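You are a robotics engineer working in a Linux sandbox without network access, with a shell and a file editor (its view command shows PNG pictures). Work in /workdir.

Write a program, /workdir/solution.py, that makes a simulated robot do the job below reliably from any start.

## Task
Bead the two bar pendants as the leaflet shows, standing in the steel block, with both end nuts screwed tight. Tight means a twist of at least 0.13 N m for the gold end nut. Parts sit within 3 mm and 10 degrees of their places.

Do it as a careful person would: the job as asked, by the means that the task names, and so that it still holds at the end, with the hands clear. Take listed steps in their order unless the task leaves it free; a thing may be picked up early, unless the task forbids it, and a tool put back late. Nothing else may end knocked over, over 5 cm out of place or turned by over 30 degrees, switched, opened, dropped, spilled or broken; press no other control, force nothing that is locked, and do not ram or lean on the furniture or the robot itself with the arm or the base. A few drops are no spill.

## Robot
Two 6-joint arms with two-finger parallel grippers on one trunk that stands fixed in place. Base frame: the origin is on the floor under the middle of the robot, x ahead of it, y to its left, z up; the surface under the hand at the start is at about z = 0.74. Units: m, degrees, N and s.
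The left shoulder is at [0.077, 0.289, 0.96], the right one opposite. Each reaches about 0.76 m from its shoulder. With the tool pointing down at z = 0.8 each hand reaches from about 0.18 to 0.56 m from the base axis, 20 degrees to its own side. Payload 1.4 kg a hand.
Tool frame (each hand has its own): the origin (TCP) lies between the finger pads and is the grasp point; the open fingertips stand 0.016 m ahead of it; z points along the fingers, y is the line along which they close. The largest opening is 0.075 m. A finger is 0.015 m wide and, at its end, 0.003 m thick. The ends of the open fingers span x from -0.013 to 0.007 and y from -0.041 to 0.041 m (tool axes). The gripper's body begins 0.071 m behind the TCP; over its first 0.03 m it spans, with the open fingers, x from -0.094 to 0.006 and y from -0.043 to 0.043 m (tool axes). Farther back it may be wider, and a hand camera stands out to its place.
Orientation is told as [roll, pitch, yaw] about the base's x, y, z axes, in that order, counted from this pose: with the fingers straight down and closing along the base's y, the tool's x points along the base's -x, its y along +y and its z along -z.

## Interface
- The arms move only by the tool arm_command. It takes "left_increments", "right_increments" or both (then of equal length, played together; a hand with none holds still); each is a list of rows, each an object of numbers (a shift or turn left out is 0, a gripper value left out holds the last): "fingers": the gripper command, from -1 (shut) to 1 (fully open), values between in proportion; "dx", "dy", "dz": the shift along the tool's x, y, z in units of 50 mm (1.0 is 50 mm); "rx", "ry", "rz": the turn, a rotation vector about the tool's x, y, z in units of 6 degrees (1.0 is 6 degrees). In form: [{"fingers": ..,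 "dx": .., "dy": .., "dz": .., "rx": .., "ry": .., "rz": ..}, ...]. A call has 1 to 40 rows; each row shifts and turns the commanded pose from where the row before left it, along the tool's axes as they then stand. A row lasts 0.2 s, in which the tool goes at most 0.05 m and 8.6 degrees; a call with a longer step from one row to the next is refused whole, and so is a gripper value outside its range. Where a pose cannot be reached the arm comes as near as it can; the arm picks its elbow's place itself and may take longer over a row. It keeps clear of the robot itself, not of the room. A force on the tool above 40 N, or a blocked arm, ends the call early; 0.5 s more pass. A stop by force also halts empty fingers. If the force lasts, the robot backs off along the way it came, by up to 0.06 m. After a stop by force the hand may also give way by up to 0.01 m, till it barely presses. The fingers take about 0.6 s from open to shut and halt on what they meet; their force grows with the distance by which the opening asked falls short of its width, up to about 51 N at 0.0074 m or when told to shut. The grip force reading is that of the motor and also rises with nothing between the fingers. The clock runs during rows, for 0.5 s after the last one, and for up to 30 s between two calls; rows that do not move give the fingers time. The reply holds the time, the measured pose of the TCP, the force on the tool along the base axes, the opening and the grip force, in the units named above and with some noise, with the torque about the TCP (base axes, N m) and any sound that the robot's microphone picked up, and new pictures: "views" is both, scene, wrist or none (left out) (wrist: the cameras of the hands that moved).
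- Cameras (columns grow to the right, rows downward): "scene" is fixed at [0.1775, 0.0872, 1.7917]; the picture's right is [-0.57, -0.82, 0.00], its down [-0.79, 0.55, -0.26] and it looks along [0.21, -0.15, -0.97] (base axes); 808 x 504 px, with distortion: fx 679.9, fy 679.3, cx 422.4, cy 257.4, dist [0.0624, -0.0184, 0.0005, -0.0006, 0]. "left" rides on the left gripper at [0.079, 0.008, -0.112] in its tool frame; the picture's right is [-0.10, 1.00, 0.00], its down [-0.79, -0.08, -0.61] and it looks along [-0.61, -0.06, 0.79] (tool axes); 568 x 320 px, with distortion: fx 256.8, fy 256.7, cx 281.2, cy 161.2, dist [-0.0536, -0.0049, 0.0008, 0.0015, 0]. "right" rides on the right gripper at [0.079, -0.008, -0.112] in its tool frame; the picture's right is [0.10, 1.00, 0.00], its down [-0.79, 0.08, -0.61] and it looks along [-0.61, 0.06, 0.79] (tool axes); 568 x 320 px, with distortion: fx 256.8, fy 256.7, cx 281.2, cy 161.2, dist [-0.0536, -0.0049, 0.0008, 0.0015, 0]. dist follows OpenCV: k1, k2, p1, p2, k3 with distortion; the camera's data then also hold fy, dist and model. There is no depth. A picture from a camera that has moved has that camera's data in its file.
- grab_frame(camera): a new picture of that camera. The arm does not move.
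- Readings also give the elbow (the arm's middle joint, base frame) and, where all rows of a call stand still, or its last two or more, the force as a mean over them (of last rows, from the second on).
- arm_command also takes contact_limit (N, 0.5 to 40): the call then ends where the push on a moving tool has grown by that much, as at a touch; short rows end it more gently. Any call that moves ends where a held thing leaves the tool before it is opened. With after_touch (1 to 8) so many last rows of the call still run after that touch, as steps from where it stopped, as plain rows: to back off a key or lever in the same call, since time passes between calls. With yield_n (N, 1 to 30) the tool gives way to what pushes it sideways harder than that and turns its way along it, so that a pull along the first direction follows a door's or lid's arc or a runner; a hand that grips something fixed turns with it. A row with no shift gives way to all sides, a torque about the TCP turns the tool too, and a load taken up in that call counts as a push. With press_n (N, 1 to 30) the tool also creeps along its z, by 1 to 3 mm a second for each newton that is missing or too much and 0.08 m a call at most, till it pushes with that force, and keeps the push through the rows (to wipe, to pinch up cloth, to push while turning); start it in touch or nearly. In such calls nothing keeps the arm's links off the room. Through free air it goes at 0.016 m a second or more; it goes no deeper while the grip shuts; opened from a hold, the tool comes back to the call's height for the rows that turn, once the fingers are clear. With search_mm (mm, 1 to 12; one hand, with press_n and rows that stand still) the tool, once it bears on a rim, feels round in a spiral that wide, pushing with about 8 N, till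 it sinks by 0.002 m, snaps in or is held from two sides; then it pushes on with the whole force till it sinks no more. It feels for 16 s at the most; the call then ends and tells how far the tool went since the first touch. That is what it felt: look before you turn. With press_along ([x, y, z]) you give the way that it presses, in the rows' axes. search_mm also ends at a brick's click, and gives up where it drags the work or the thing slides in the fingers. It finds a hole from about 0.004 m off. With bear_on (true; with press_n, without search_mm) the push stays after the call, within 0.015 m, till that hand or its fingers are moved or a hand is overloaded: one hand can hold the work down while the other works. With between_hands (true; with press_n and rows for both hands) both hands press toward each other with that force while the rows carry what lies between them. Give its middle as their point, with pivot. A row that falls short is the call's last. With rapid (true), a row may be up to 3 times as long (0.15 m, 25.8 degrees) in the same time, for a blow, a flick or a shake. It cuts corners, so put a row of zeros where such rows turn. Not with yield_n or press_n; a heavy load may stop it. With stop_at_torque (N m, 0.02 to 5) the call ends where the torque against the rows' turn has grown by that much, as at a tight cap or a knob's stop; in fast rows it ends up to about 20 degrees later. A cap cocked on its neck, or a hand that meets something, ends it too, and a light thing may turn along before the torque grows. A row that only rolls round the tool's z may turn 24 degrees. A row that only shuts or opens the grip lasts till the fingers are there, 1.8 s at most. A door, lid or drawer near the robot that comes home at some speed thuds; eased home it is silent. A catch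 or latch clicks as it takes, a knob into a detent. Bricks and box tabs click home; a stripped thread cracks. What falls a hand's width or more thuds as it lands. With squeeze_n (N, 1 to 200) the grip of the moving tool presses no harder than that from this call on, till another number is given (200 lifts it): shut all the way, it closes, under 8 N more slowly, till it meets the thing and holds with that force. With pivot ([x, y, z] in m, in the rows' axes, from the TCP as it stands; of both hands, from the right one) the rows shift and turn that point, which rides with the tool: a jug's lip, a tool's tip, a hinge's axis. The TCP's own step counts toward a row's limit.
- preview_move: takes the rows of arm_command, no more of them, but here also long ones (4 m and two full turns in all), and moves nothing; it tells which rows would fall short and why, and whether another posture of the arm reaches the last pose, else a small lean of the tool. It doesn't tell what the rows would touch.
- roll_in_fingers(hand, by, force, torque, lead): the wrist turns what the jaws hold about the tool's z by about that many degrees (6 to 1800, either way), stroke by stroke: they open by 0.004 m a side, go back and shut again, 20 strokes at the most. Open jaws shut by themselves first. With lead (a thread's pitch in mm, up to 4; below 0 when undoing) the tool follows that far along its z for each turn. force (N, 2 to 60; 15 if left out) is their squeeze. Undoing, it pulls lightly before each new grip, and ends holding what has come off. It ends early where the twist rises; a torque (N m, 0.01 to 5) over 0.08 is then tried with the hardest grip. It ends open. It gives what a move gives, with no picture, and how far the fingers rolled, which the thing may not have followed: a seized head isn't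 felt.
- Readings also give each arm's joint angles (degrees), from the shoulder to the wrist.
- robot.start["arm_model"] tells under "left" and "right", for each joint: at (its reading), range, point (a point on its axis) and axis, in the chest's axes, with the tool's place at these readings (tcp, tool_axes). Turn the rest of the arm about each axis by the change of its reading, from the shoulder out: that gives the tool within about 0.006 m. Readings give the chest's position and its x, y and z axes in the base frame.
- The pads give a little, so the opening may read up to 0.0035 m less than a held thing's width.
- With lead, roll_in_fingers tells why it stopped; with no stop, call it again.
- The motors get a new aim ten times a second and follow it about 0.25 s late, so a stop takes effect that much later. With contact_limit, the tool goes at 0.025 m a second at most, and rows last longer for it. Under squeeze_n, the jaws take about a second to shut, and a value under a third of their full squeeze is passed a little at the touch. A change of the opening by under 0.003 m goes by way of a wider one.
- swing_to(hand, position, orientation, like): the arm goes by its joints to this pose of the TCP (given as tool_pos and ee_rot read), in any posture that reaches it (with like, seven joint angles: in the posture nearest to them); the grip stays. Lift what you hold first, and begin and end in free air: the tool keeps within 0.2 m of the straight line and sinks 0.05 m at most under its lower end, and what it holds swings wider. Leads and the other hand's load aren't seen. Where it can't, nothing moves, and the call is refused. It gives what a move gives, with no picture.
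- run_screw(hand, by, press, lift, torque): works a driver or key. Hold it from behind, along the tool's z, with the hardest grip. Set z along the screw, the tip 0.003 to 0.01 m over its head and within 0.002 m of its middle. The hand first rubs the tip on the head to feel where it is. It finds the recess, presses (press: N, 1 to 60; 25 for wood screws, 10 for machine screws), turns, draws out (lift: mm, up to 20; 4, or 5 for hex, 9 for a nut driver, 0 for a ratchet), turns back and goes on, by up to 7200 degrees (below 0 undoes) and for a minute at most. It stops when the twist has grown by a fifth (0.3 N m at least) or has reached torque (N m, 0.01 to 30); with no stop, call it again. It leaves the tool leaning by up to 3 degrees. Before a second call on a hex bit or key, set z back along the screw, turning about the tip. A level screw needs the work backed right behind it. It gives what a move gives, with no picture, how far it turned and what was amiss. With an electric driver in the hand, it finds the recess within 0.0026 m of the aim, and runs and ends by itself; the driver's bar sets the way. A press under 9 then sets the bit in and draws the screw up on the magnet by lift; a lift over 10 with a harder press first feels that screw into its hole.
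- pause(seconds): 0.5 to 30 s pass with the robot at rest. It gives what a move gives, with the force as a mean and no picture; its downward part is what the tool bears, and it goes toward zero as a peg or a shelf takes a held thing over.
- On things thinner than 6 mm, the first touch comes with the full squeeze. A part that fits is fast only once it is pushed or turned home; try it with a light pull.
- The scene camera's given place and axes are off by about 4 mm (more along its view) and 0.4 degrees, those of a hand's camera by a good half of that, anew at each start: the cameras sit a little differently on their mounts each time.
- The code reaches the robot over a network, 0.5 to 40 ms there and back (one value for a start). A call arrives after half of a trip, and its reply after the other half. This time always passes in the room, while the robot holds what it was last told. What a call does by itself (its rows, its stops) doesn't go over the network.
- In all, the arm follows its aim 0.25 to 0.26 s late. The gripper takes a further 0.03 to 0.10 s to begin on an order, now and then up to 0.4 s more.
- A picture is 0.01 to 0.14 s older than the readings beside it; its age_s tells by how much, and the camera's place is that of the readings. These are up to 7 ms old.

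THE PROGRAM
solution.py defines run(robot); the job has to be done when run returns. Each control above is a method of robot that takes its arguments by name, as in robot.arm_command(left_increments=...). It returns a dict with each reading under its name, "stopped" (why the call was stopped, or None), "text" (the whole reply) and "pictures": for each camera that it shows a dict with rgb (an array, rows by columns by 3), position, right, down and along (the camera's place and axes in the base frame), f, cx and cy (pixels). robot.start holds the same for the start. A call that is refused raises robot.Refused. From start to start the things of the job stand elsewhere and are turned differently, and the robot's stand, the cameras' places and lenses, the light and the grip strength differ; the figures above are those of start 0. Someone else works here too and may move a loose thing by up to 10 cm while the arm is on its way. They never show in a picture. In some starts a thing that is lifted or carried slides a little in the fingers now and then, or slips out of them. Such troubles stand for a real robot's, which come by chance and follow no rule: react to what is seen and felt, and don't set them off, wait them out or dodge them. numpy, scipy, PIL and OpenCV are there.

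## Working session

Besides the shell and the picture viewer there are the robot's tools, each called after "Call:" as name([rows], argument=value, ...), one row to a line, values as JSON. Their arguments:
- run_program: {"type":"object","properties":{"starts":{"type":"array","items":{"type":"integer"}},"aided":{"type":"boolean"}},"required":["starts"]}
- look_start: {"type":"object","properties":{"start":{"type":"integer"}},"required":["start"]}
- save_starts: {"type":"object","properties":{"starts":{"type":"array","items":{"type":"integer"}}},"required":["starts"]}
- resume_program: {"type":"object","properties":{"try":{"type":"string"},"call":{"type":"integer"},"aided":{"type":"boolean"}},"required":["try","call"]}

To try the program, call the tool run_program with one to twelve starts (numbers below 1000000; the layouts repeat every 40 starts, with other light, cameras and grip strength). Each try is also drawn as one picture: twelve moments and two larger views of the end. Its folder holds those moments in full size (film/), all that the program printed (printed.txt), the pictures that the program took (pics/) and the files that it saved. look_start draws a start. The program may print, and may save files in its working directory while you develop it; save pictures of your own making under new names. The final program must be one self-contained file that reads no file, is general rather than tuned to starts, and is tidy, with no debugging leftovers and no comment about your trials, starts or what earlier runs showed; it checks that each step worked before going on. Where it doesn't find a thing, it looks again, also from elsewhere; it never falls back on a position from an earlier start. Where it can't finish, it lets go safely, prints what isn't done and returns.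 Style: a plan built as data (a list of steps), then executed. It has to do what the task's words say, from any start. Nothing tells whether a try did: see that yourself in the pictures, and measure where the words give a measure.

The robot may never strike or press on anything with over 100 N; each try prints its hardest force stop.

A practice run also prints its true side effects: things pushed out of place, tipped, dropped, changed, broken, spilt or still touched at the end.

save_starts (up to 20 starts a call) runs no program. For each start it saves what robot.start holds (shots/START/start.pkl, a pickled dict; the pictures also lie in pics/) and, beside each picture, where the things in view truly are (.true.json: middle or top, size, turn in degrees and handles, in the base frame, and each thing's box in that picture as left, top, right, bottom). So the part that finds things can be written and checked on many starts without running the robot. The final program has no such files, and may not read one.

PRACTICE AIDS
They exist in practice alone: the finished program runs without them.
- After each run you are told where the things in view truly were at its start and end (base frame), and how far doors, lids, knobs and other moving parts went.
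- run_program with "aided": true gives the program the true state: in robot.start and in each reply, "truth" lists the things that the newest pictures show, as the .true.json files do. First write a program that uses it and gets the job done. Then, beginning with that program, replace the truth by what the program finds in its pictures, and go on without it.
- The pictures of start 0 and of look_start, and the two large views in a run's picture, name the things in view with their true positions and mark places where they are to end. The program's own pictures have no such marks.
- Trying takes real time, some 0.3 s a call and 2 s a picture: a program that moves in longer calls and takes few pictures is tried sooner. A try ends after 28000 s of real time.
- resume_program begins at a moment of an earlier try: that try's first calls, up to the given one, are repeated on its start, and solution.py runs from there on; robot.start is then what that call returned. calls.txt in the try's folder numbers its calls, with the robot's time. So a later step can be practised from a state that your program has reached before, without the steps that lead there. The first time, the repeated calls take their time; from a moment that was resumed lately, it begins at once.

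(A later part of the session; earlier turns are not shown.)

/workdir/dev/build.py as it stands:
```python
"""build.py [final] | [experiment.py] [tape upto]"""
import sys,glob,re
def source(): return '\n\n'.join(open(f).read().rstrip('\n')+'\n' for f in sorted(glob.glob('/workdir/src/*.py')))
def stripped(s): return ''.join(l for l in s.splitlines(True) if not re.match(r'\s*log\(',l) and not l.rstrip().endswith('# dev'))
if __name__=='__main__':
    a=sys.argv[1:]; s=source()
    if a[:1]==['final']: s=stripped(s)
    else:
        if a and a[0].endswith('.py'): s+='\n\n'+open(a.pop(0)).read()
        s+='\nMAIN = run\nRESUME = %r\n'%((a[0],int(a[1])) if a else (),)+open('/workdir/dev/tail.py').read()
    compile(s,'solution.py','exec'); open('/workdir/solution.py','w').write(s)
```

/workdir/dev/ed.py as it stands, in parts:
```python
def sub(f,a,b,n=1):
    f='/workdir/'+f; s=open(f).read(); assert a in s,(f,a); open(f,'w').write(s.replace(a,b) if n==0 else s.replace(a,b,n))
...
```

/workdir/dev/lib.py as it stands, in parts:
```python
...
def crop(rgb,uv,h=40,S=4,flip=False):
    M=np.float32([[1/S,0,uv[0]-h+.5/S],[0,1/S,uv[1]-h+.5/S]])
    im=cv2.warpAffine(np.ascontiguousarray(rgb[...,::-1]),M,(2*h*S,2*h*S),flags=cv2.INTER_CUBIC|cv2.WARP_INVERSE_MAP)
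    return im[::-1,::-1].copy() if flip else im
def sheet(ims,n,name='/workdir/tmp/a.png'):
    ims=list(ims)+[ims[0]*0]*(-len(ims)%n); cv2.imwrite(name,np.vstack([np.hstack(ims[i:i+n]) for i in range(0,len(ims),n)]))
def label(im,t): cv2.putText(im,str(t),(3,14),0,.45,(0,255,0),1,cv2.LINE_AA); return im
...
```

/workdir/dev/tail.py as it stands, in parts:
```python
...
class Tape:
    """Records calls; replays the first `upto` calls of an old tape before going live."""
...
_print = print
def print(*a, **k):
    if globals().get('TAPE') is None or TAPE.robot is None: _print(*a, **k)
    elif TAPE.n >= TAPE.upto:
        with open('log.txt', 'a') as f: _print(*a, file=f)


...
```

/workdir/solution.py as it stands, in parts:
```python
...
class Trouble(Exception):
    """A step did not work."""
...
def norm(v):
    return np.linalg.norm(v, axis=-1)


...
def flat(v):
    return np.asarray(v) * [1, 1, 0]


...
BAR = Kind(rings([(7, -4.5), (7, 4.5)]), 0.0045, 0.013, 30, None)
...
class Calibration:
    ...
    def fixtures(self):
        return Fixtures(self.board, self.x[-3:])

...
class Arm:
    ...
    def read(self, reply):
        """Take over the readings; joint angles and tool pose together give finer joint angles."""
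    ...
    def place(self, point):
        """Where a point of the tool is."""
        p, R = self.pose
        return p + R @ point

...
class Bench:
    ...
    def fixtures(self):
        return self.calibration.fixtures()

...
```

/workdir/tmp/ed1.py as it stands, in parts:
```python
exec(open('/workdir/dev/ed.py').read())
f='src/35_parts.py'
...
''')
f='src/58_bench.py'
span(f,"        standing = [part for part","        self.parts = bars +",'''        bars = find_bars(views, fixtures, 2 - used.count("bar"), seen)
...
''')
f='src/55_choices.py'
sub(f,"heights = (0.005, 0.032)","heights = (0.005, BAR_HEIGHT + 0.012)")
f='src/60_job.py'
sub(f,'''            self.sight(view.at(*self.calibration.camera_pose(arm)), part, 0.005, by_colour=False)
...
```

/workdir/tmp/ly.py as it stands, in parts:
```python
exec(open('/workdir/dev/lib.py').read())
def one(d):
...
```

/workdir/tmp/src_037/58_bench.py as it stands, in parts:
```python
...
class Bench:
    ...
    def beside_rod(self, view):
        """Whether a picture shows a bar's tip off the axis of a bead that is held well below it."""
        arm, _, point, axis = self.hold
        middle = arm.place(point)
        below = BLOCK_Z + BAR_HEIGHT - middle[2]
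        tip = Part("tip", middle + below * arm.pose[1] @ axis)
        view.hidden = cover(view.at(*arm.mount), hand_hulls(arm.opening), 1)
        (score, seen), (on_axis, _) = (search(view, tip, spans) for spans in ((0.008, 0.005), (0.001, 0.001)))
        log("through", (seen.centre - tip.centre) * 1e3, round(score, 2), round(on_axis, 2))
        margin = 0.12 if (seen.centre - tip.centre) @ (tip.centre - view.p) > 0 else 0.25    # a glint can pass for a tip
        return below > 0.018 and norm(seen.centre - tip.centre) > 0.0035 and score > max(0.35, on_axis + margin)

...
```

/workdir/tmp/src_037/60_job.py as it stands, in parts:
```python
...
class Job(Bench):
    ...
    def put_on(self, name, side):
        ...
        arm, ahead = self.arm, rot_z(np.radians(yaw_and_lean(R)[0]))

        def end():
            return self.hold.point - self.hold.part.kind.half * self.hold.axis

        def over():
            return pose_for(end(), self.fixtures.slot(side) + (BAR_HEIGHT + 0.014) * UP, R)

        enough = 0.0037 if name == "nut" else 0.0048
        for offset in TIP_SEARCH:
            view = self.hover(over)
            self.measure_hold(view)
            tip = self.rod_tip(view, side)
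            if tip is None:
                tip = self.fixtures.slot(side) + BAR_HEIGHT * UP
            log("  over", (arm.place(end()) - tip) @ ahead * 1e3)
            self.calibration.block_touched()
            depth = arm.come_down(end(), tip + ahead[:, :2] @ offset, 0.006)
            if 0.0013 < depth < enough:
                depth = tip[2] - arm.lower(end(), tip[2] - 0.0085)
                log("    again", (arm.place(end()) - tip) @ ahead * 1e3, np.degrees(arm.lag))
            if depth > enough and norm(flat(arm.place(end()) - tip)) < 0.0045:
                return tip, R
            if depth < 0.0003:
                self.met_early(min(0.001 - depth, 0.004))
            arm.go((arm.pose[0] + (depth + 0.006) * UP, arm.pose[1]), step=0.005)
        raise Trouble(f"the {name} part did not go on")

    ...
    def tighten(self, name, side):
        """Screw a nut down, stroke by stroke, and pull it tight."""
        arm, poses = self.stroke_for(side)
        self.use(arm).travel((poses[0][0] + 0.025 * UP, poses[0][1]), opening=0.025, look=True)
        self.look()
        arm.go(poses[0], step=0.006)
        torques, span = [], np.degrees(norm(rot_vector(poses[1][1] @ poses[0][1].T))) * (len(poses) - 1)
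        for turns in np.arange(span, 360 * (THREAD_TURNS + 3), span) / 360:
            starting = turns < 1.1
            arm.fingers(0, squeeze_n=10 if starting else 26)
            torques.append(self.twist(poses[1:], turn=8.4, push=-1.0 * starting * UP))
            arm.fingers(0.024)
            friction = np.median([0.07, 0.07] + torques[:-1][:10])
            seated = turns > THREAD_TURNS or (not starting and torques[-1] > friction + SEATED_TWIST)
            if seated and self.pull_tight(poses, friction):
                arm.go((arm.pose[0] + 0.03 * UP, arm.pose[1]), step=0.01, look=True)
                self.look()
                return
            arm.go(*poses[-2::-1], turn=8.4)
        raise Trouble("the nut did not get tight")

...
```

View /workdir/tmp/a.png

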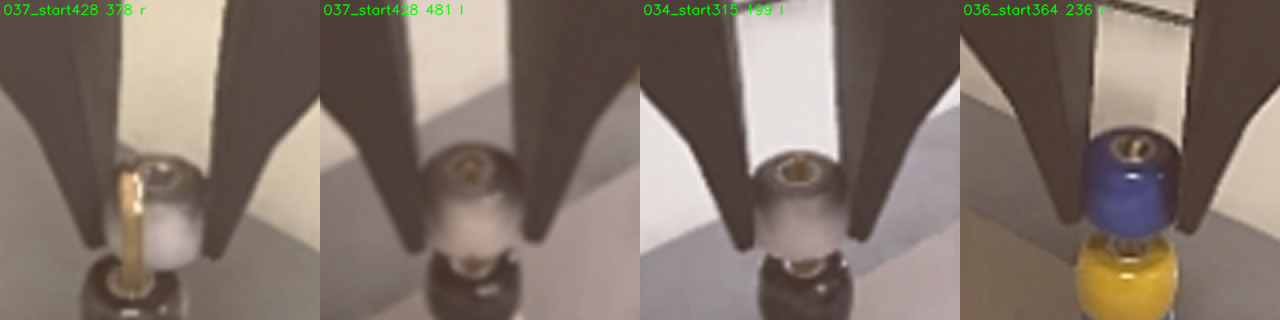

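```bash
cd /workdir; cat > tmp/e1.py <<'E'
exec(open('/workdir/dev/ed.py').read())
sub('src/60_job.py','''        enough = 0.0037 if''','''        def in_line():
            return norm(flat(arm.place(end()) - tip)) < 0.0045

        enough = 0.0037 if''')
sub('src/60_job.py','''            if 0.0013 < depth < enough:''','''            if 0.0013 < depth < enough and in_line():''')
sub('src/60_job.py','''            if depth > enough and norm(flat(arm.place(end()) - tip)) < 0.0045:''','''            if depth > enough and in_line():''')
sub('src/60_job.py','''raise Trouble("the nut did not get tight")''','''raise Trouble(f"the {name} did not get tight")''')
sub('src/58_bench.py','''        margin = 0.12 if (seen.centre - tip.centre) @ (tip.centre - view.p) > 0 else 0.25    # a glint can pass for a tip
''','''        nearer = (seen.centre - tip.centre) @ (tip.centre - view.p) < 0
        margin = 0.25 if nearer else 0.12       # a glint on the rod can pass for a nearer tip
''')
E
python3 tmp/e1.py; python3 dev/build.py final; python3 dev/lint.py; sed -n 1596p solution.py; grep -n "log(\|print(\|open(\|truth\|_tb" solution.py; python3 -c "
import ast;s=open('solution.py').read();ast.parse(s);print(len(s))"; grep -n -B1 -A1 "^ *$" solution.py | head -0; awk 'NR>1 && prev ~ /:$/ && $0 ~ /^ *$/ && prev !~ /"""/ {print NR": "prev} {prev=$0}' solution.py; sed -n '/^class Job/,$p' solution.py | head -150
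```

```text
unused top []
unused attrs []
UNDEFINED top x
UNDEFINED top y
UNDEFINED top a
UNDEFINED top r
UNDEFINED top z
UNDEFINED top s
lines 2216 long []
            yaws = (part.turn if part.kind is BAR else np.degrees(self.fixtures.board.place[2])) + np.arange(0, 360, 15)
183:        self.logs = np.log(self.rgb.astype(np.float32) + 15)
465:    grey = cv2.GaussianBlur(np.log(view.rgb.astype(np.float32) + 20).mean(2), (0, 0), blur)
517:    logs = np.log(sample(view.rgb.astype(np.float32), view.project(plane)) + 20)
723:        scores = [score - 0.4 * np.log(shading_misfit(view, seen) + 0.001)
2203:            print(f"{skill.__name__} {name} ({side}): {trouble}")
2214:        print(f"Not done: {skill.__name__} {name} ({side})")
2216:        print("Both pendants are beaded and their nuts are tight.")
105857
class Job(Bench):
    """Taking the parts and putting them together."""

    def touch_down(self, part, point):
        """Feel for the surface beside a part with the fingertips."""
        arm, level = self.arm, part.centre[2]
        depth = level - arm.lower(point, level - 0.005)
        if depth > 0.0025:
            depth = level - arm.lower(point, level - 0.011)
        if not -0.004 < depth < 0.008:
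            raise Trouble("the fingertips did not meet the surface")

    def pick(self, part, grip):
        """Bring the fingertips down on either side of a part and shut them; False if it lies otherwise."""
        arm, R, point, opening = grip
        tips = part.centre[2] - R[2] @ (point - fingertip(R))
        grounded = not part.fallen and tips < self.fixtures.ground(part.centre) + 0.001
        self.use(arm).travel(pose_for(point, part.centre + 0.025 * UP, R), opening=opening, look=True)
        if not self.as_expected(part):
            return False
        for attempt in range(4):
            arm.go(*(pose_for(point, part.centre + z * UP, R) for z in (0.016, 0.004)), step=0.004)
            arm.line_up(point, part.centre, 0.0012)
            if grounded:
                self.touch_down(part, point)
            else:
                arm.lower(point, part.centre[2])
            arm.relax(look=True)
            view = self.look()
            if attempt < 2 and abs(arm.place(fingertip(R))[2] - tips) > (0.003 if grounded else 0.0015):
                continue
            if grounded:
                self.calibration.touched(arm, fingertip(R), tips)
            if not part.fallen:
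                with suppress(Trouble):     # from so low, the trunk may hide it
                    self.sight(view.at(*self.calibration.camera_pose(arm)), part, 0.005, by_colour=False)
            off = (part.centre - arm.place(point)) @ rot_z(np.radians(yaw_and_lean(R)[0]))
            if abs(off[0]) < 0.0025 and abs(off[1]) < 0.0035:
                break
        arm.fingers(0, squeeze_n=part.kind.squeeze)
        self.check_hold(part)
        p, R = arm.pose
        middle = ((part.centre - p) @ R) * [1, 0, 1]
        if grounded:
            middle += R[2] * (part.centre[2] - tips - R[2] @ (middle - fingertip(R)))
        self.hold, self.up_at_grip = hold_of(arm, part, R, middle), R[2]
        self.parts.remove(part)
        arm.travel_z = TRAVEL_Z + OFF_ROD * part.fallen
        arm.go((p + 0.004 * UP, R), (p + 0.02 * UP, R), step=0.008, look=True)
        self.measure_hold(self.look())
        return True

    def release(self):
        self.check_hold(self.hold.part)
        self.hold = None
        self.arm.relax()
        self.arm.fingers(0.025)

    def leave_on(self, name, side, above):
        """Let go of a part that has been put on, rise to a pose, and check it."""
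        self.release()
        self.arm.follow([above], step=0.013, look=True)
        self.confirm(name, side)

    def put_down(self, side):
        """Put the held part on a free place of the board."""
        arm, part, point, axis = self.hold
        placing = self.choices(side, part).put_down(self.hold)
        if placing is None:
            raise Trouble("there is no room to put a part down")
        _, place, R = placing
        self.measure_hold(self.hover(lambda: pose_for(point, place + 0.012 * UP, R)))
        point = self.hold.point
        arm.go(pose_for(point, place + 0.004 * UP, R), step=0.004)
        arm.lower(point, place[2] - 0.004)
        self.parts.append(part.moved(arm.place(point), R @ axis).settled(BOARD_Z))
        self.release()
        if part.kind is BAR:
            arm.go((arm.pose[0] + OFF_ROD * UP, R), step=0.01)
        arm.travel_z = TRAVEL_Z

    def bring(self, name, side):
        """Get a part into a hand that can put it on; returns the tool's axes for that."""
        for _ in range(10):
            part = self.find(name)
            choices = self.choices(side, part)
            grip = choices.grip(part, self.arm, self.failed_grips)
            if grip is None:
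                for arm in self.arms.values():
                    arm.trunk_margin = -0.005
                raise Trouble(f"there is no way to grip the {name} part with room to spare")
            upright = choices.over_slot(hold_of(grip.arm, part, grip.R, grip.point))
            try:
                taken = self.pick(part, grip)
            except Trouble:
                self.failed_grips.append((grip, part.centre))
                raise
            if taken and upright is not None:
                return upright
            if taken:
                self.put_down(side)
        raise Trouble(f"the {name} part could not be brought into reach")

    def seat(self, name, side):
        """Stand a bar in a slot: a corner of its tab goes in first and slides into the slot's corner."""
        upright = self.bring(name, side)
        arm, way = self.arm, np.array([-1, SIGN[side], 0])
        for twist in np.radians([0, 4, -4, 0, 7, -7]):
            block = self.fixtures.block.R
            R = rot_z(twist) @ upright
            tilt = block @ rot_y(way[0] * TAB_TILT) @ rot_x(-way[1] * TAB_TILT) @ block.T

            def corner():
                return (self.hold.point - (BAR.half + TAB_LENGTH) * self.hold.axis
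                        + upright.T @ block @ (way * TAB_HALF))

            def entry():
                return self.fixtures.slot(side) + block @ (way * [0.0005, 0.003, 0])

            def over():
                return pose_for(corner(), entry() + 0.014 * UP, tilt @ R)

            self.measure_hold(self.hover(over))
            if upright[2] @ (self.hold.point - fingertip(upright)) < 0.0005:
                raise Trouble("the bar has slid to the fingertips")
            slot = self.fixtures.slot(side)
            self.calibration.block_touched()
            if arm.come_down(corner(), entry(), 0.003, 0.0008) < 0:
                arm.lower(corner(), BLOCK_Z - 0.003)
            nook, pushes = slot + block @ (way * [*SLOT_HALF, 0]), (TAB_PUSHES * (way + UP)) @ block.T
            arm.push_about(corner(), nook - 0.002 * UP, pushes)
            arm.follow([pose_for(corner(), nook - 0.006 * UP, R)], turn=2.5, push=pushes[-1])
            point, seated = self.hold.point, slot + BAR.half * UP
            if arm.place(corner())[2] < BLOCK_Z - 0.004:
                arm.follow([pose_for(point, seated, R)], step=0.003, push=-1.5 * UP)
                if arm.place(point)[2] < seated[2] + 0.0025:
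                    break
            arm.go((flat(arm.pose[0]) + over()[0][2] * UP, arm.pose[1]), step=0.005)
        else:
            raise Trouble("the bar did not go into its slot")
        self.leave_on(name, side, pose_for(point, seated + 0.075 * UP, R))

    def put_on(self, name, side):
        """Bring a bead or a nut onto a bar's tip; returns the tip's place and the tool's axes."""
        R = self.bring(name, side)
        arm, ahead = self.arm, rot_z(np.radians(yaw_and_lean(R)[0]))

        def end():
            return self.hold.point - self.hold.part.kind.half * self.hold.axis
```

```bash
cd /workdir; python3 - <<'E'
exec(open('/workdir/dev/ed.py').read())
sub('src/55_choices.py','''            yaws = (part.turn if part.kind is BAR else np.degrees(self.fixtures.board.place[2])) + np.arange(0, 360, 15)
''','''            square = part.turn if part.kind is BAR else np.degrees(self.fixtures.board.place[2])
            yaws = square + np.arange(0, 360, 15)
''')
E
python3 dev/build.py final; cp -r src tmp/src_038; cat > tmp/rf.py <<'E'
exec(open('/workdir/dev/lib.py').read())
G={'__name__':'x'}; exec(compile(open('/workdir/solution.py').read(),'final','exec'),G)
TAPE=Tape(None,'/workdir/runs/037_start405/tape.pkl')
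try: G['run'](TAPE)
except BaseException as e: _print('end',repr(e)[:200])
_print(TAPE.n,len(TAPE.old))
E
time python3 tmp/rf.py; md5sum solution.py
```

```text
Both pendants are beaded and their nuts are tight.
453 454
3325a340018238b5f24b841ffe1c3169  solution.py
real	0m21.145s
user	0m20.982s
sys	0m0.429s
```

Call:
run_program(starts=[1000,1003,1006,1009,1012,1015,1018,1021,1024,1027,1030,1036])

```text
start 1000: the program ran to its end; ended at 1260 s after 748 calls; force stops 0; side effects: none; picture: runs/038_start1000/film.png
truly, at the start (base frame, m): gold pendant bar middle [0.525, -0.17, 0.79], turned -90.0 degrees; red bead middle [0.317, -0.056, 0.746], turned 160.0 degrees; white bead middle [0.613, -0.058, 0.746], turned 157.0 degrees; black bead middle [0.569, 0.19, 0.756], turned -10.0 degrees; white bead middle [0.319, 0.063, 0.746], turned -89.0 degrees; gold pendant bar middle [0.525, -0.23, 0.79], turned -90.0 degrees; green bead middle [0.381, 0.014, 0.756], turned -43.0 degrees; blue bead middle [0.396, -0.035, 0.756], turned 72.0 degrees; yellow bead middle [0.618, 0.28, 0.746], turned 27.0 degrees; blue bead middle [0.406, -0.088, 0.756], turned -42.0 degrees; gold end nut middle [0.424, -0.139, 0.758], turned -21.0 degrees; gold end nut middle [0.597, -0.272, 0.748], turned 168.0 degrees; purple bead middle [0.42, 0.222, 0.756], turned -90.0 degrees; steel beading block middle [0.485, 0.0, 0.763], turned -90.0 degrees; pink bead middle [0.475, 0.27, 0.756], turned -90.0 degrees; grey beading board middle [0.475, 0.0, 0.752], turned -90.0 degrees
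truly, at the end (base frame, m): gold pendant bar middle [0.485, 0.035, 0.802], turned -95.0 degrees; red bead middle [0.485, 0.035, 0.791], turned 142.0 degrees; white bead middle [0.485, 0.035, 0.826], turned 144.0 degrees; black bead middle [0.485, 0.035, 0.814], turned -37.0 degrees; white bead middle [0.485, 0.035, 0.802], turned -81.0 degrees; gold pendant bar middle [0.485, -0.035, 0.802], turned -95.0 degrees; green bead middle [0.485, -0.035, 0.791], turned -64.0 degrees; blue bead middle [0.485, -0.035, 0.802], turned 71.0 degrees; yellow bead middle [0.485, -0.035, 0.814], turned -18.0 degrees; blue bead middle [0.485, -0.035, 0.826], turned -44.0 degrees; gold end nut middle [0.485, 0.035, 0.84], turned -58.0 degrees; gold end nut middle [0.485, -0.035, 0.84], turned 126.0 degrees; purple bead middle [0.42, 0.222, 0.756], turned -90.0 degrees; pink bead middle [0.475, 0.27, 0.756], turned -90.0 degrees
string green (right): the green part is not where it was seen
string white (left): no white part was found
Both pendants are beaded and their nuts are tight.

start 1003: the program ran to its end; ended at 1060 s after 580 calls; force stops 0; side effects: none; picture: runs/038_start1003/film.png
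truly, at the start (base frame, m): gold pendant bar middle [0.525, -0.12, 0.79], turned -90.0 degrees; red bead middle [0.325, 0.016, 0.746], turned 69.0 degrees; white bead middle [0.448, 0.448, 0.746], turned -58.0 degrees; black bead middle [0.569, 0.014, 0.756], turned 153.0 degrees; white bead middle [0.336, 0.25, 0.746], turned 113.0 degrees; gold pendant bar middle [0.525, -0.18, 0.79], turned -90.0 degrees; green bead middle [0.411, -0.014, 0.756], turned 93.0 degrees; blue bead middle [0.416, 0.405, 0.746], turned 15.0 degrees; yellow bead middle [0.619, -0.03, 0.746], turned -158.0 degrees; blue bead middle [0.563, 0.398, 0.746], turned -120.0 degrees; gold end nut middle [0.522, -0.084, 0.758], turned -79.0 degrees; gold end nut middle [0.568, -0.243, 0.758], turned 119.0 degrees; purple bead middle [0.42, 0.272, 0.756], turned -90.0 degrees; steel beading block middle [0.485, 0.05, 0.763], turned -90.0 degrees; grey beading board middle [0.475, 0.05, 0.752], turned -90.0 degrees; pink bead middle [0.475, 0.32, 0.756], turned -90.0 degrees
truly, at the end (base frame, m): gold pendant bar middle [0.485, 0.085, 0.802], turned -95.0 degrees; red bead middle [0.485, 0.085, 0.791], turned 80.0 degrees; white bead middle [0.485, 0.084, 0.802], turned -101.0 degrees; black bead middle [0.485, 0.084, 0.814], turned 180.0 degrees; white bead middle [0.485, 0.084, 0.826], turned 95.0 degrees; gold pendant bar middle [0.485, 0.015, 0.802], turned -95.0 degrees; green bead middle [0.484, 0.015, 0.791], turned 102.0 degrees; blue bead middle [0.484, 0.015, 0.802], turned -40.0 degrees; yellow bead middle [0.485, 0.015, 0.814], turned -164.0 degrees; blue bead middle [0.485, 0.015, 0.826], turned -176.0 degrees; gold end nut middle [0.485, 0.085, 0.84], turned -163.0 degrees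; gold end nut middle [0.485, 0.015, 0.84], turned 83.0 degrees; purple bead middle [0.42, 0.272, 0.756], turned -90.0 degrees; pink bead middle [0.475, 0.32, 0.756], turned -90.0 degrees
Both pendants are beaded and their nuts are tight.

start 1006: the program ran to its end; ended at 1102 s after 584 calls; force stops 0; side effects: none; picture: runs/038_start1006/film.png
truly, at the start (base frame, m): gold pendant bar middle [0.525, -0.27, 0.79], turned -90.0 degrees; red bead middle [0.33, 0.137, 0.746], turned -56.0 degrees; white bead middle [0.313, 0.223, 0.746], turned 112.0 degrees; black bead middle [0.56, 0.139, 0.756], turned 71.0 degrees; white bead middle [0.546, 0.244, 0.746], turned 56.0 degrees; gold pendant bar middle [0.525, -0.33, 0.79], turned -90.0 degrees; green bead middle [0.324, 0.1, 0.746], turned 55.0 degrees; blue bead middle [0.314, -0.139, 0.746], turned -44.0 degrees; yellow bead middle [0.62, -0.057, 0.746], turned -81.0 degrees; blue bead middle [0.31, -0.029, 0.746], turned 43.0 degrees; gold end nut middle [0.598, -0.247, 0.748], turned 66.0 degrees; gold end nut middle [0.478, -0.405, 0.758], turned -169.0 degrees; steel beading block middle [0.485, -0.1, 0.763], turned -90.0 degrees; grey beading board middle [0.475, -0.1, 0.752], turned -90.0 degrees; purple bead middle [0.42, 0.122, 0.756], turned -90.0 degrees; pink bead middle [0.475, 0.17, 0.756], turned -90.0 degrees
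truly, at the end (base frame, m): gold pendant bar middle [0.485, -0.065, 0.802], turned -95.0 degrees; red bead middle [0.485, -0.065, 0.791], turned -90.0 degrees; white bead middle [0.485, -0.065, 0.826], turned 78.0 degrees; black bead middle [0.485, -0.065, 0.814], turned 42.0 degrees; white bead middle [0.485, -0.065, 0.802], turned 11.0 degrees; gold pendant bar middle [0.485, -0.135, 0.802], turned -95.0 degrees; green bead middle [0.484, -0.135, 0.791], turned 11.0 degrees; blue bead middle [0.485, -0.135, 0.826], turned -57.0 degrees; yellow bead middle [0.485, -0.134, 0.814], turned 74.0 degrees; blue bead middle [0.484, -0.135, 0.802], turned 0.0 degrees; gold end nut middle [0.485, -0.065, 0.84], turned 59.0 degrees; gold end nut middle [0.485, -0.135, 0.84], turned 163.0 degrees; purple bead middle [0.42, 0.122, 0.756], turned -90.0 degrees; pink bead middle [0.475, 0.17, 0.756], turned -90.0 degrees
Both pendants are beaded and their nuts are tight.

start 1009: the program ran to its end; ended at 910 s after 474 calls; force stops 0; side effects: none; picture: runs/038_start1009/film.png
truly, at the start (base frame, m): gold pendant bar middle [0.425, -0.27, 0.79], turned -90.0 degrees; red bead middle [0.244, 0.242, 0.746], turned 9.0 degrees; white bead middle [0.519, -0.016, 0.746], turned 40.0 degrees; black bead middle [0.284, -0.012, 0.756], turned 148.0 degrees; white bead middle [0.24, -0.172, 0.746], turned -10.0 degrees; gold pendant bar middle [0.425, -0.33, 0.79], turned -90.0 degrees; green bead middle [0.444, 0.262, 0.746], turned 10.0 degrees; blue bead middle [0.447, 0.003, 0.756], turned -150.0 degrees; yellow bead middle [0.284, 0.258, 0.746], turned -83.0 degrees; blue bead middle [0.285, -0.166, 0.756], turned 147.0 degrees; gold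 end nut middle [0.335, -0.27, 0.758], turned -90.0 degrees; gold end nut middle [0.468, -0.407, 0.758], turned -39.0 degrees; purple bead middle [0.32, 0.122, 0.756], turned -90.0 degrees; steel beading block middle [0.385, -0.1, 0.763], turned -90.0 degrees; pink bead middle [0.375, 0.17, 0.756], turned -90.0 degrees; grey beading board middle [0.375, -0.1, 0.752], turned -90.0 degrees
truly, at the end (base frame, m): gold pendant bar middle [0.385, -0.065, 0.802], turned -94.0 degrees; red bead middle [0.385, -0.065, 0.791], turned -40.0 degrees; white bead middle [0.385, -0.065, 0.802], turned 17.0 degrees; black bead middle [0.385, -0.065, 0.814], turned 152.0 degrees; white bead middle [0.385, -0.065, 0.826], turned 12.0 degrees; gold pendant bar middle [0.385, -0.135, 0.802], turned -95.0 degrees; green bead middle [0.385, -0.135, 0.791], turned -40.0 degrees; blue bead middle [0.384, -0.135, 0.802], turned -166.0 degrees; yellow bead middle [0.384, -0.135, 0.814], turned -80.0 degrees; blue bead middle [0.384, -0.135, 0.826], turned 145.0 degrees; gold end nut middle [0.385, -0.065, 0.84], turned -108.0 degrees; gold end nut middle [0.385, -0.135, 0.84], turned -52.0 degrees; yellow polishing cloth middle [0.54, 0.427, 0.757]; steel beading block middle [0.385, -0.1, 0.763], turned -90.0 degrees; grey beading board middle [0.375, -0.1, 0.752], turned -90.0 degrees
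Both pendants are beaded and their nuts are tight.

start 1012: the program ran to its end; ended at 912 s after 456 calls; force stops 0; side effects: none; picture: runs/038_start1012/film.png
truly, at the start (base frame, m): gold pendant bar middle [0.475, -0.12, 0.79], turned -90.0 degrees; red bead middle [0.532, 0.347, 0.756], turned 10.0 degrees; white bead middle [0.523, 0.182, 0.756], turned -32.0 degrees; black bead middle [0.531, 0.307, 0.756], turned -122.0 degrees; white bead middle [0.506, 0.071, 0.756], turned -9.0 degrees; gold pendant bar middle [0.475, -0.18, 0.79], turned -90.0 degrees; green bead middle [0.276, 0.119, 0.746], turned -171.0 degrees; blue bead middle [0.339, 0.041, 0.756], turned 28.0 degrees; yellow bead middle [0.365, 0.406, 0.746], turned 76.0 degrees; blue bead middle [0.587, 0.226, 0.746], turned 9.0 degrees; gold end nut middle [0.497, -0.066, 0.758], turned 162.0 degrees; gold end nut middle [0.556, -0.189, 0.748], turned -17.0 degrees; purple bead middle [0.37, 0.272, 0.756], turned -90.0 degrees; pink bead middle [0.425, 0.32, 0.756], turned -90.0 degrees; steel beading block middle [0.435, 0.05, 0.763], turned -90.0 degrees; grey beading board middle [0.425, 0.05, 0.752], turned -90.0 degrees
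truly, at the end (base frame, m): gold pendant bar middle [0.435, 0.085, 0.802], turned -95.0 degrees; red bead middle [0.435, 0.085, 0.791], turned -23.0 degrees; white bead middle [0.435, 0.085, 0.802], turned -64.0 degrees; black bead middle [0.435, 0.085, 0.814], turned -155.0 degrees; white bead middle [0.435, 0.085, 0.826], turned 1.0 degrees; gold pendant bar middle [0.435, 0.015, 0.802], turned -95.0 degrees; green bead middle [0.435, 0.014, 0.791], turned -149.0 degrees; blue bead middle [0.435, 0.015, 0.826], turned 24.0 degrees; yellow bead middle [0.435, 0.015, 0.814], turned 18.0 degrees; blue bead middle [0.435, 0.015, 0.802], turned -33.0 degrees; gold end nut middle [0.435, 0.085, 0.84], turned 140.0 degrees; gold end nut middle [0.435, 0.015, 0.84], turned -62.0 degrees; purple bead middle [0.37, 0.272, 0.756], turned -90.0 degrees; pink bead middle [0.425, 0.32, 0.756], turned -90.0 degrees
Both pendants are beaded and their nuts are tight.

start 1015: the program ran to its end; ended at 1187 s after 651 calls; force stops 0; side effects: none; picture: runs/038_start1015/film.png
truly, at the start (base frame, m): gold pendant bar middle [0.525, -0.22, 0.79], turned -90.0 degrees; red bead middle [0.333, 0.233, 0.746], turned 6.0 degrees; white bead middle [0.336, 0.038, 0.746], turned -143.0 degrees; black bead middle [0.453, 0.142, 0.756], turned -80.0 degrees; white bead middle [0.577, -0.074, 0.756], turned 108.0 degrees; gold pendant bar middle [0.525, -0.28, 0.79], turned -90.0 degrees; green bead middle [0.521, 0.053, 0.756], turned -26.0 degrees; blue bead middle [0.379, -0.002, 0.756], turned 33.0 degrees; yellow bead middle [0.52, 0.135, 0.756], turned 29.0 degrees; blue bead middle [0.598, 0.021, 0.746], turned -117.0 degrees; gold end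 nut middle [0.51, -0.144, 0.758], turned 93.0 degrees; gold end nut middle [0.597, -0.333, 0.746], turned 88.0 degrees; purple bead middle [0.42, 0.172, 0.756], turned -90.0 degrees; pink bead middle [0.475, 0.22, 0.756], turned -90.0 degrees; steel beading block middle [0.485, -0.05, 0.763], turned -90.0 degrees; grey beading board middle [0.475, -0.05, 0.752], turned -90.0 degrees
truly, at the end (base frame, m): gold pendant bar middle [0.485, -0.015, 0.802], turned -95.0 degrees; red bead middle [0.485, -0.014, 0.791], turned -27.0 degrees; white bead middle [0.485, -0.015, 0.802], turned -136.0 degrees; black bead middle [0.485, -0.015, 0.814], turned -107.0 degrees; white bead middle [0.485, -0.015, 0.826], turned 96.0 degrees; gold pendant bar middle [0.485, -0.085, 0.802], turned -95.0 degrees; green bead middle [0.485, -0.085, 0.791], turned -43.0 degrees; blue bead middle [0.484, -0.085, 0.802], turned 11.0 degrees; yellow bead middle [0.484, -0.085, 0.814], turned -2.0 degrees; blue bead middle [0.484, -0.085, 0.826], turned -150.0 degrees; gold end nut middle [0.485, -0.015, 0.84], turned 63.0 degrees; gold end nut middle [0.485, -0.085, 0.84], turned -3.0 degrees; purple bead middle [0.42, 0.172, 0.756], turned -90.0 degrees; pink bead middle [0.475, 0.22, 0.756], turned -90.0 degrees
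Both pendants are beaded and their nuts are tight.

start 1018: the program ran to its end; ended at 1020 s after 529 calls; force stops 0; side effects: none; picture: runs/038_start1018/film.png
truly, at the start (base frame, m): gold pendant bar middle [0.525, -0.22, 0.79], turned -90.0 degrees; red bead middle [0.31, -0.012, 0.746], turned 70.0 degrees; white bead middle [0.505, 0.174, 0.756], turned -95.0 degrees; black bead middle [0.707, 0.163, 0.746], turned 106.0 degrees; white bead middle [0.313, -0.141, 0.746], turned 131.0 degrees; gold pendant bar middle [0.525, -0.28, 0.79], turned -90.0 degrees; green bead middle [0.472, 0.116, 0.756], turned 174.0 degrees; blue bead middle [0.512, 0.048, 0.756], turned -164.0 degrees; yellow bead middle [0.406, -0.197, 0.756], turned -107.0 degrees; blue bead middle [0.409, 0.258, 0.756], turned 115.0 degrees; gold end nut middle [0.488, -0.175, 0.758], turned -57.0 degrees; gold end nut middle [0.461, -0.317, 0.758], turned -54.0 degrees; purple bead middle [0.42, 0.172, 0.756], turned -90.0 degrees; pink bead middle [0.475, 0.22, 0.756], turned -90.0 degrees; steel beading block middle [0.485, -0.05, 0.763], turned -90.0 degrees; grey beading board middle [0.475, -0.05, 0.752], turned -90.0 degrees
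truly, at the end (base frame, m): gold pendant bar middle [0.485, -0.015, 0.802], turned -94.0 degrees; red bead middle [0.485, -0.015, 0.791], turned 49.0 degrees; white bead middle [0.485, -0.015, 0.802], turned -123.0 degrees; black bead middle [0.485, -0.014, 0.814], turned 77.0 degrees; white bead middle [0.485, -0.015, 0.826], turned 142.0 degrees; gold pendant bar middle [0.485, -0.085, 0.802], turned -95.0 degrees; green bead middle [0.485, -0.085, 0.791], turned 136.0 degrees; blue bead middle [0.485, -0.085, 0.826], turned 179.0 degrees; yellow bead middle [0.485, -0.085, 0.814], turned -99.0 degrees; blue bead middle [0.485, -0.085, 0.802], turned 65.0 degrees; gold end nut middle [0.485, -0.015, 0.84], turned -87.0 degrees; gold end nut middle [0.485, -0.085, 0.84], turned -96.0 degrees; purple bead middle [0.42, 0.172, 0.756], turned -90.0 degrees; pink bead middle [0.475, 0.22, 0.756], turned -90.0 degrees
Both pendants are beaded and their nuts are tight.

start 1021: the program ran to its end; ended at 940 s after 477 calls; force stops 0; side effects: none; picture: runs/038_start1021/film.png
truly, at the start (base frame, m): gold pendant bar middle [0.475, -0.17, 0.79], turned -90.0 degrees; red bead middle [0.344, 0.083, 0.756], turned 153.0 degrees; white bead middle [0.518, 0.2, 0.756], turned -95.0 degrees; black bead middle [0.505, 0.146, 0.756], turned 41.0 degrees; white bead middle [0.362, -0.124, 0.756], turned 101.0 degrees; gold pendant bar middle [0.475, -0.23, 0.79], turned -90.0 degrees; green bead middle [0.519, 0.077, 0.756], turned 66.0 degrees; blue bead middle [0.504, 0.03, 0.756], turned -15.0 degrees; yellow bead middle [0.381, 0.124, 0.756], turned -169.0 degrees; blue bead middle [0.601, 0.263, 0.746], turned -43.0 degrees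; gold end nut middle [0.53, -0.141, 0.758], turned 78.0 degrees; gold end nut middle [0.481, -0.29, 0.758], turned 131.0 degrees; purple bead middle [0.37, 0.222, 0.756], turned -90.0 degrees; pink bead middle [0.425, 0.27, 0.756], turned -90.0 degrees; steel beading block middle [0.435, 0.0, 0.763], turned -90.0 degrees; grey beading board middle [0.425, 0.0, 0.752], turned -90.0 degrees
truly, at the end (base frame, m): gold pendant bar middle [0.435, 0.035, 0.802], turned -95.0 degrees; red bead middle [0.435, 0.035, 0.791], turned 135.0 degrees; white bead middle [0.435, 0.035, 0.802], turned -121.0 degrees; black bead middle [0.435, 0.035, 0.814], turned 18.0 degrees; white bead middle [0.435, 0.035, 0.826], turned 116.0 degrees; gold pendant bar middle [0.435, -0.035, 0.802], turned -95.0 degrees; green bead middle [0.435, -0.035, 0.791], turned 43.0 degrees; blue bead middle [0.435, -0.035, 0.826], turned -107.0 degrees; yellow bead middle [0.435, -0.035, 0.814], turned 133.0 degrees; blue bead middle [0.435, -0.035, 0.802], turned -92.0 degrees; gold end nut middle [0.435, 0.035, 0.84], turned 61.0 degrees; gold end nut middle [0.435, -0.035, 0.84], turned 106.0 degrees; purple bead middle [0.37, 0.222, 0.756], turned -90.0 degrees; pink bead middle [0.425, 0.27, 0.756], turned -90.0 degrees
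Both pendants are beaded and their nuts are tight.

start 1024: the program ran to its end; ended at 895 s after 434 calls; force stops 0; side effects: none; picture: runs/038_start1024/film.png
truly, at the start (base frame, m): gold pendant bar middle [0.425, -0.17, 0.79], turned -90.0 degrees; red bead middle [0.483, 0.096, 0.756], turned 159.0 degrees; white bead middle [0.407, 0.088, 0.756], turned -40.0 degrees; black bead middle [0.307, 0.032, 0.756], turned 103.0 degrees; white bead middle [0.517, 0.046, 0.746], turned 134.0 degrees; gold pendant bar middle [0.425, -0.23, 0.79], turned -90.0 degrees; green bead middle [0.316, 0.165, 0.756], turned -173.0 degrees; blue bead middle [0.428, 0.132, 0.756], turned -78.0 degrees; yellow bead middle [0.469, 0.039, 0.756], turned 26.0 degrees; blue bead middle [0.227, 0.192, 0.746], turned 92.0 degrees; gold end nut middle [0.356, -0.138, 0.758], turned 6.0 degrees; gold end nut middle [0.502, -0.253, 0.748], turned 37.0 degrees; purple bead middle [0.32, 0.222, 0.756], turned -90.0 degrees; pink bead middle [0.375, 0.27, 0.756], turned -90.0 degrees; steel beading block middle [0.385, 0.0, 0.763], turned -90.0 degrees; grey beading board middle [0.375, 0.0, 0.752], turned -90.0 degrees
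truly, at the end (base frame, m): gold pendant bar middle [0.385, 0.035, 0.802], turned -95.0 degrees; red bead middle [0.385, 0.036, 0.791], turned 150.0 degrees; white bead middle [0.385, 0.035, 0.802], turned 7.0 degrees; black bead middle [0.385, 0.035, 0.814], turned 104.0 degrees; white bead middle [0.385, 0.035, 0.826], turned 116.0 degrees; gold pendant bar middle [0.385, -0.035, 0.802], turned -94.0 degrees; green bead middle [0.385, -0.035, 0.791], turned 164.0 degrees; blue bead middle [0.384, -0.035, 0.802], turned -100.0 degrees; yellow bead middle [0.385, -0.035, 0.814], turned 6.0 degrees; blue bead middle [0.385, -0.035, 0.826], turned 77.0 degrees; gold end nut middle [0.385, 0.035, 0.84], turned -20.0 degrees; gold end nut middle [0.385, -0.035, 0.84], turned 17.0 degrees; pink bead middle [0.375, 0.27, 0.756], turned -90.0 degrees; purple bead middle [0.32, 0.222, 0.756], turned -90.0 degrees; yellow polishing cloth middle [0.54, 0.527, 0.757]; teal display cloth middle [0.555, -0.535, 0.766]
Both pendants are beaded and their nuts are tight.

start 1027: the program ran to its end; ended at 1194 s after 606 calls; force stops 0; side effects: none; picture: runs/038_start1027/film.png
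truly, at the start (base frame, m): gold pendant bar middle [0.425, -0.27, 0.79], turned -90.0 degrees; red bead middle [0.458, -0.162, 0.756], turned -100.0 degrees; white bead middle [0.281, -0.203, 0.756], turned -16.0 degrees; black bead middle [0.533, 0.14, 0.746], turned -102.0 degrees; white bead middle [0.456, 0.036, 0.756], turned -79.0 degrees; gold pendant bar middle [0.425, -0.33, 0.79], turned -90.0 degrees; green bead middle [0.235, -0.006, 0.746], turned -97.0 degrees; blue bead middle [0.236, 0.194, 0.747], turned -60.0 degrees; yellow bead middle [0.468, -0.033, 0.756], turned -130.0 degrees; blue bead middle [0.497, -0.103, 0.747], turned 95.0 degrees; gold end nut middle [0.387, -0.205, 0.758], turned 45.0 degrees; gold end nut middle [0.482, -0.398, 0.758], turned 150.0 degrees; purple bead middle [0.32, 0.122, 0.756], turned -90.0 degrees; steel beading block middle [0.385, -0.1, 0.763], turned -90.0 degrees; pink bead middle [0.375, 0.17, 0.756], turned -90.0 degrees; grey beading board middle [0.375, -0.1, 0.752], turned -90.0 degrees
truly, at the end (base frame, m): gold pendant bar middle [0.385, -0.065, 0.802], turned -95.0 degrees; red bead middle [0.385, -0.065, 0.791], turned -82.0 degrees; white bead middle [0.385, -0.065, 0.826], turned 6.0 degrees; black bead middle [0.385, -0.065, 0.814], turned -161.0 degrees; white bead middle [0.385, -0.065, 0.802], turned -75.0 degrees; gold pendant bar middle [0.385, -0.135, 0.802], turned -94.0 degrees; green bead middle [0.385, -0.135, 0.791], turned -166.0 degrees; blue bead middle [0.385, -0.135, 0.802], turned 19.0 degrees; yellow bead middle [0.385, -0.135, 0.814], turned -143.0 degrees; blue bead middle [0.385, -0.135, 0.826], turned 136.0 degrees; gold end nut middle [0.385, -0.065, 0.84],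 turned 28.0 degrees; gold end nut middle [0.385, -0.135, 0.84], turned 110.0 degrees; pink bead middle [0.375, 0.17, 0.756], turned -90.0 degrees; purple bead middle [0.32, 0.122, 0.756], turned -90.0 degrees; yellow polishing cloth middle [0.54, 0.427, 0.757]; steel beading block middle [0.385, -0.1, 0.763], turned -90.0 degrees
string blue (right): the blue part is not where it was seen
Both pendants are beaded and their nuts are tight.

start 1030: the program ran to its end; ended at 1054 s after 512 calls; force stops 0; side effects: none; picture: runs/038_start1030/film.png
truly, at the start (base frame, m): gold pendant bar middle [0.425, -0.22, 0.79], turned -90.0 degrees; red bead middle [0.232, 0.047, 0.746], turned 88.0 degrees; white bead middle [0.46, 0.146, 0.756], turned -14.0 degrees; black bead middle [0.23, 0.245, 0.746], turned -155.0 degrees; white bead middle [0.307, -0.102, 0.756], turned 104.0 degrees; gold pendant bar middle [0.425, -0.28, 0.79], turned -90.0 degrees; green bead middle [0.444, 0.013, 0.756], turned 77.0 degrees; blue bead middle [0.281, 0.174, 0.756], turned -49.0 degrees; yellow bead middle [0.326, -0.022, 0.756], turned 37.0 degrees; blue bead middle [0.523, 0.197, 0.746], turned 42.0 degrees; gold end nut middle [0.463, -0.165, 0.758], turned 41.0 degrees; gold end nut middle [0.345, -0.295, 0.758], turned 85.0 degrees; steel beading block middle [0.385, -0.05, 0.763], turned -90.0 degrees; grey beading board middle [0.375, -0.05, 0.752], turned -90.0 degrees; pink bead middle [0.375, 0.22, 0.756], turned -90.0 degrees; purple bead middle [0.32, 0.172, 0.756], turned -90.0 degrees
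truly, at the end (base frame, m): gold pendant bar middle [0.385, -0.015, 0.802], turned -95.0 degrees; red bead middle [0.385, -0.016, 0.791], turned 79.0 degrees; white bead middle [0.385, -0.016, 0.802], turned -48.0 degrees; black bead middle [0.385, -0.016, 0.814], turned 166.0 degrees; white bead middle [0.385, -0.016, 0.826], turned 102.0 degrees; gold pendant bar middle [0.385, -0.085, 0.802], turned -95.0 degrees; green bead middle [0.384, -0.086, 0.791], turned 103.0 degrees; blue bead middle [0.384, -0.086, 0.826], turned -94.0 degrees; yellow bead middle [0.384, -0.086, 0.814], turned 20.0 degrees; blue bead middle [0.385, -0.086, 0.802], turned -12.0 degrees; gold end nut middle [0.385, -0.015, 0.84], turned 35.0 degrees; gold end nut middle [0.385, -0.085, 0.84], turned 41.0 degrees; pink bead middle [0.375, 0.22, 0.756], turned -90.0 degrees; purple bead middle [0.32, 0.172, 0.756], turned -90.0 degrees; yellow polishing cloth middle [0.54, 0.477, 0.757]
string black (left): the right arm was stopped on its way
string white (left): the white part is not where it was seen
Both pendants are beaded and their nuts are tight.

start 1036: the program ran to its end; ended at 924 s after 471 calls; force stops 0; side effects: none; picture: runs/038_start1036/film.png
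truly, at the start (base frame, m): gold pendant bar middle [0.475, -0.17, 0.79], turned -90.0 degrees; red bead middle [0.551, 0.003, 0.746], turned -115.0 degrees; white bead middle [0.372, 0.081, 0.756], turned 88.0 degrees; black bead middle [0.529, 0.243, 0.756], turned -32.0 degrees; white bead middle [0.379, -0.006, 0.756], turned 34.0 degrees; gold pendant bar middle [0.475, -0.23, 0.79], turned -90.0 degrees; green bead middle [0.462, 0.153, 0.756], turned 70.0 degrees; blue bead middle [0.47, -0.094, 0.756], turned -177.0 degrees; yellow bead middle [0.519, 0.303, 0.756], turned 165.0 degrees; blue bead middle [0.514, 0.162, 0.756], turned -166.0 degrees; gold end nut middle [0.55, -0.123, 0.748], turned -19.0 degrees; gold end nut middle [0.547, -0.251, 0.748], turned 12.0 degrees; purple bead middle [0.37, 0.222, 0.756], turned -90.0 degrees; pink bead middle [0.425, 0.27, 0.756], turned -90.0 degrees; steel beading block middle [0.435, 0.0, 0.763], turned -90.0 degrees; grey beading board middle [0.425, 0.0, 0.752], turned -90.0 degrees
truly, at the end (base frame, m): gold pendant bar middle [0.435, 0.035, 0.802], turned -95.0 degrees; red bead middle [0.435, 0.035, 0.791], turned -119.0 degrees; white bead middle [0.435, 0.035, 0.802], turned 75.0 degrees; black bead middle [0.435, 0.035, 0.814], turned -68.0 degrees; white bead middle [0.435, 0.035, 0.826], turned 10.0 degrees; gold pendant bar middle [0.435, -0.035, 0.802], turned -95.0 degrees; green bead middle [0.435, -0.035, 0.791], turned 36.0 degrees; blue bead middle [0.434, -0.035, 0.826], turned -178.0 degrees; yellow bead middle [0.435, -0.035, 0.814], turned 112.0 degrees; blue bead middle [0.434, -0.035, 0.802], turned 155.0 degrees; gold end nut middle [0.435, 0.035, 0.84], turned -45.0 degrees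; gold end nut middle [0.435, -0.035, 0.84], turned -11.0 degrees; purple bead middle [0.37, 0.222, 0.756], turned -90.0 degrees; pink bead middle [0.425, 0.27, 0.756], turned -90.0 degrees
Both pendants are beaded and their nuts are tight.
```

```bash
cd /workdir; ls runs/038_start1030 runs/038_start1030/film; ls runs/038_start1030/pics | wc -l; head -5 runs/038_start1030/calls.txt | cut -c1-300; tail -4 runs/038_start1030/calls.txt | cut -c1-300; cat runs/038_*/calls.txt | grep -ciE "thud|crack|click|sound"; cat runs/038_start1030/printed.txt; md5sum solution.py runs/038_start1030/solution.py
```

```text
runs/038_start1030:
calls.txt
film
film.png
pics
printed.txt
solution.py

runs/038_start1030/film:
00_0s.png
01_48s.png
02_91s.png
03_134s.png
04_190s.png
05_265s.png
06_331s.png
07_454s.png
08_629s.png
09_777s.png
10_915s.png
11_1054s.png
264
1 1.4 s swing_to
2 3.8 s arm_command
3 4.5 s swing_to
4 7.7 s arm_command
5 8.4 s swing_to
509 1048.8 s arm_command
510 1049.7 s arm_command
511 1050.6 s arm_command
512 1054.0 s arm_command
0
string black (left): the right arm was stopped on its way
string white (left): the white part is not where it was seen
Both pendants are beaded and their nuts are tight.
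3325a340018238b5f24b841ffe1c3169  solution.py
3325a340018238b5f24b841ffe1c3169  runs/038_start1030/solution.py
```

View /workdir/runs/038_start1030/film.png

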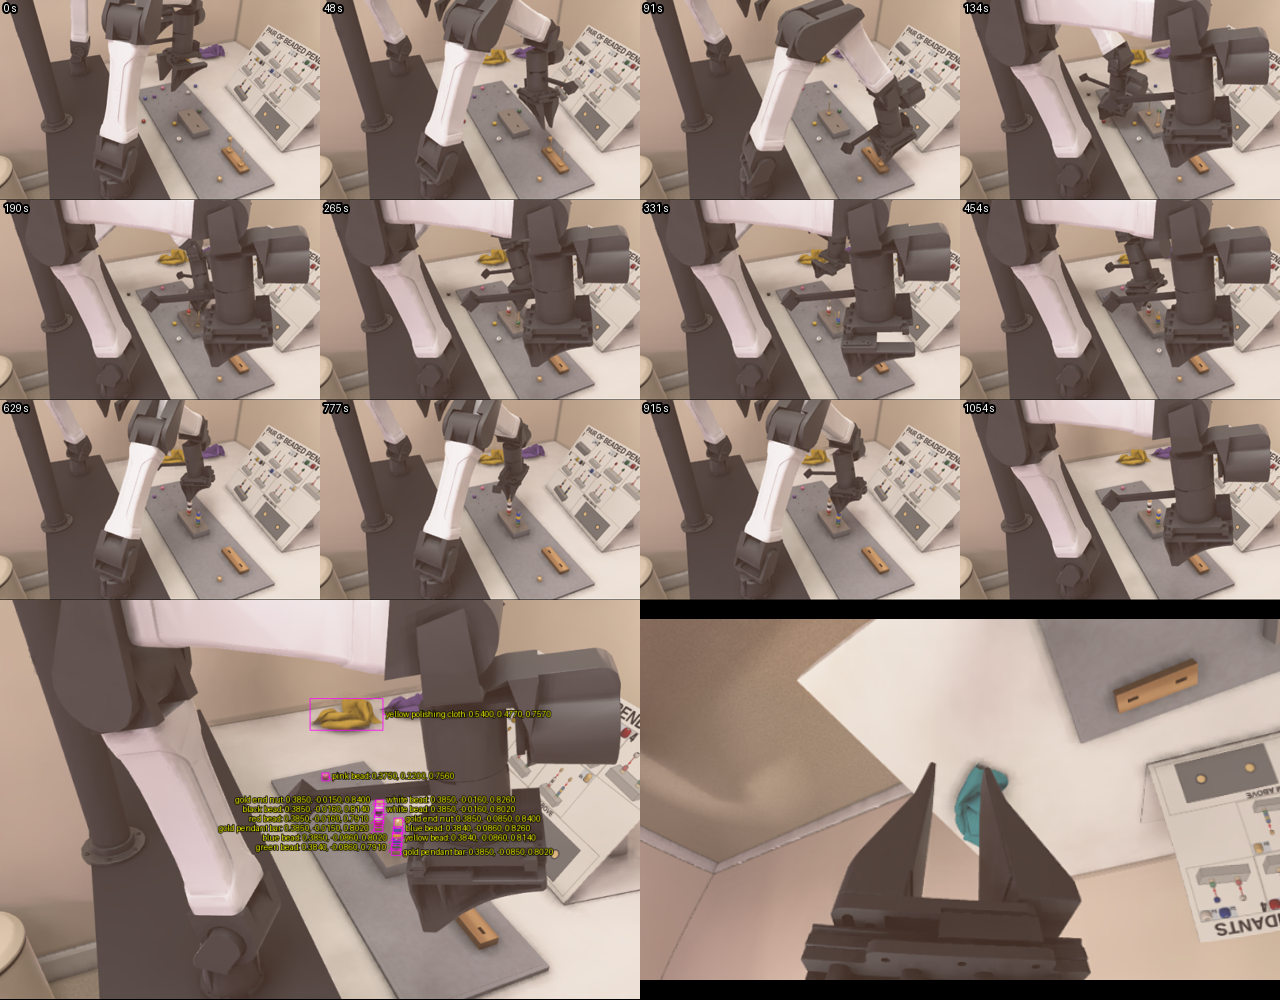

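```bash
cd /workdir; ls runs/038_start1030/pics | tail -4; python3 - <<'E'
exec(open('/workdir/dev/lib.py').read())
ims=[]
for d in sorted(glob.glob('runs/038_start*')):
    f=sorted(glob.glob(d+'/pics/*.png'))[-1]
    im=cv2.imread(f)[...,::-1]
    ims.append(label(crop(im,(280,95),85,2,True),d[-4:]))
sheet(ims,4)
E
```

```text
558_right.json
558_right.png
560_right.json
560_right.png
```

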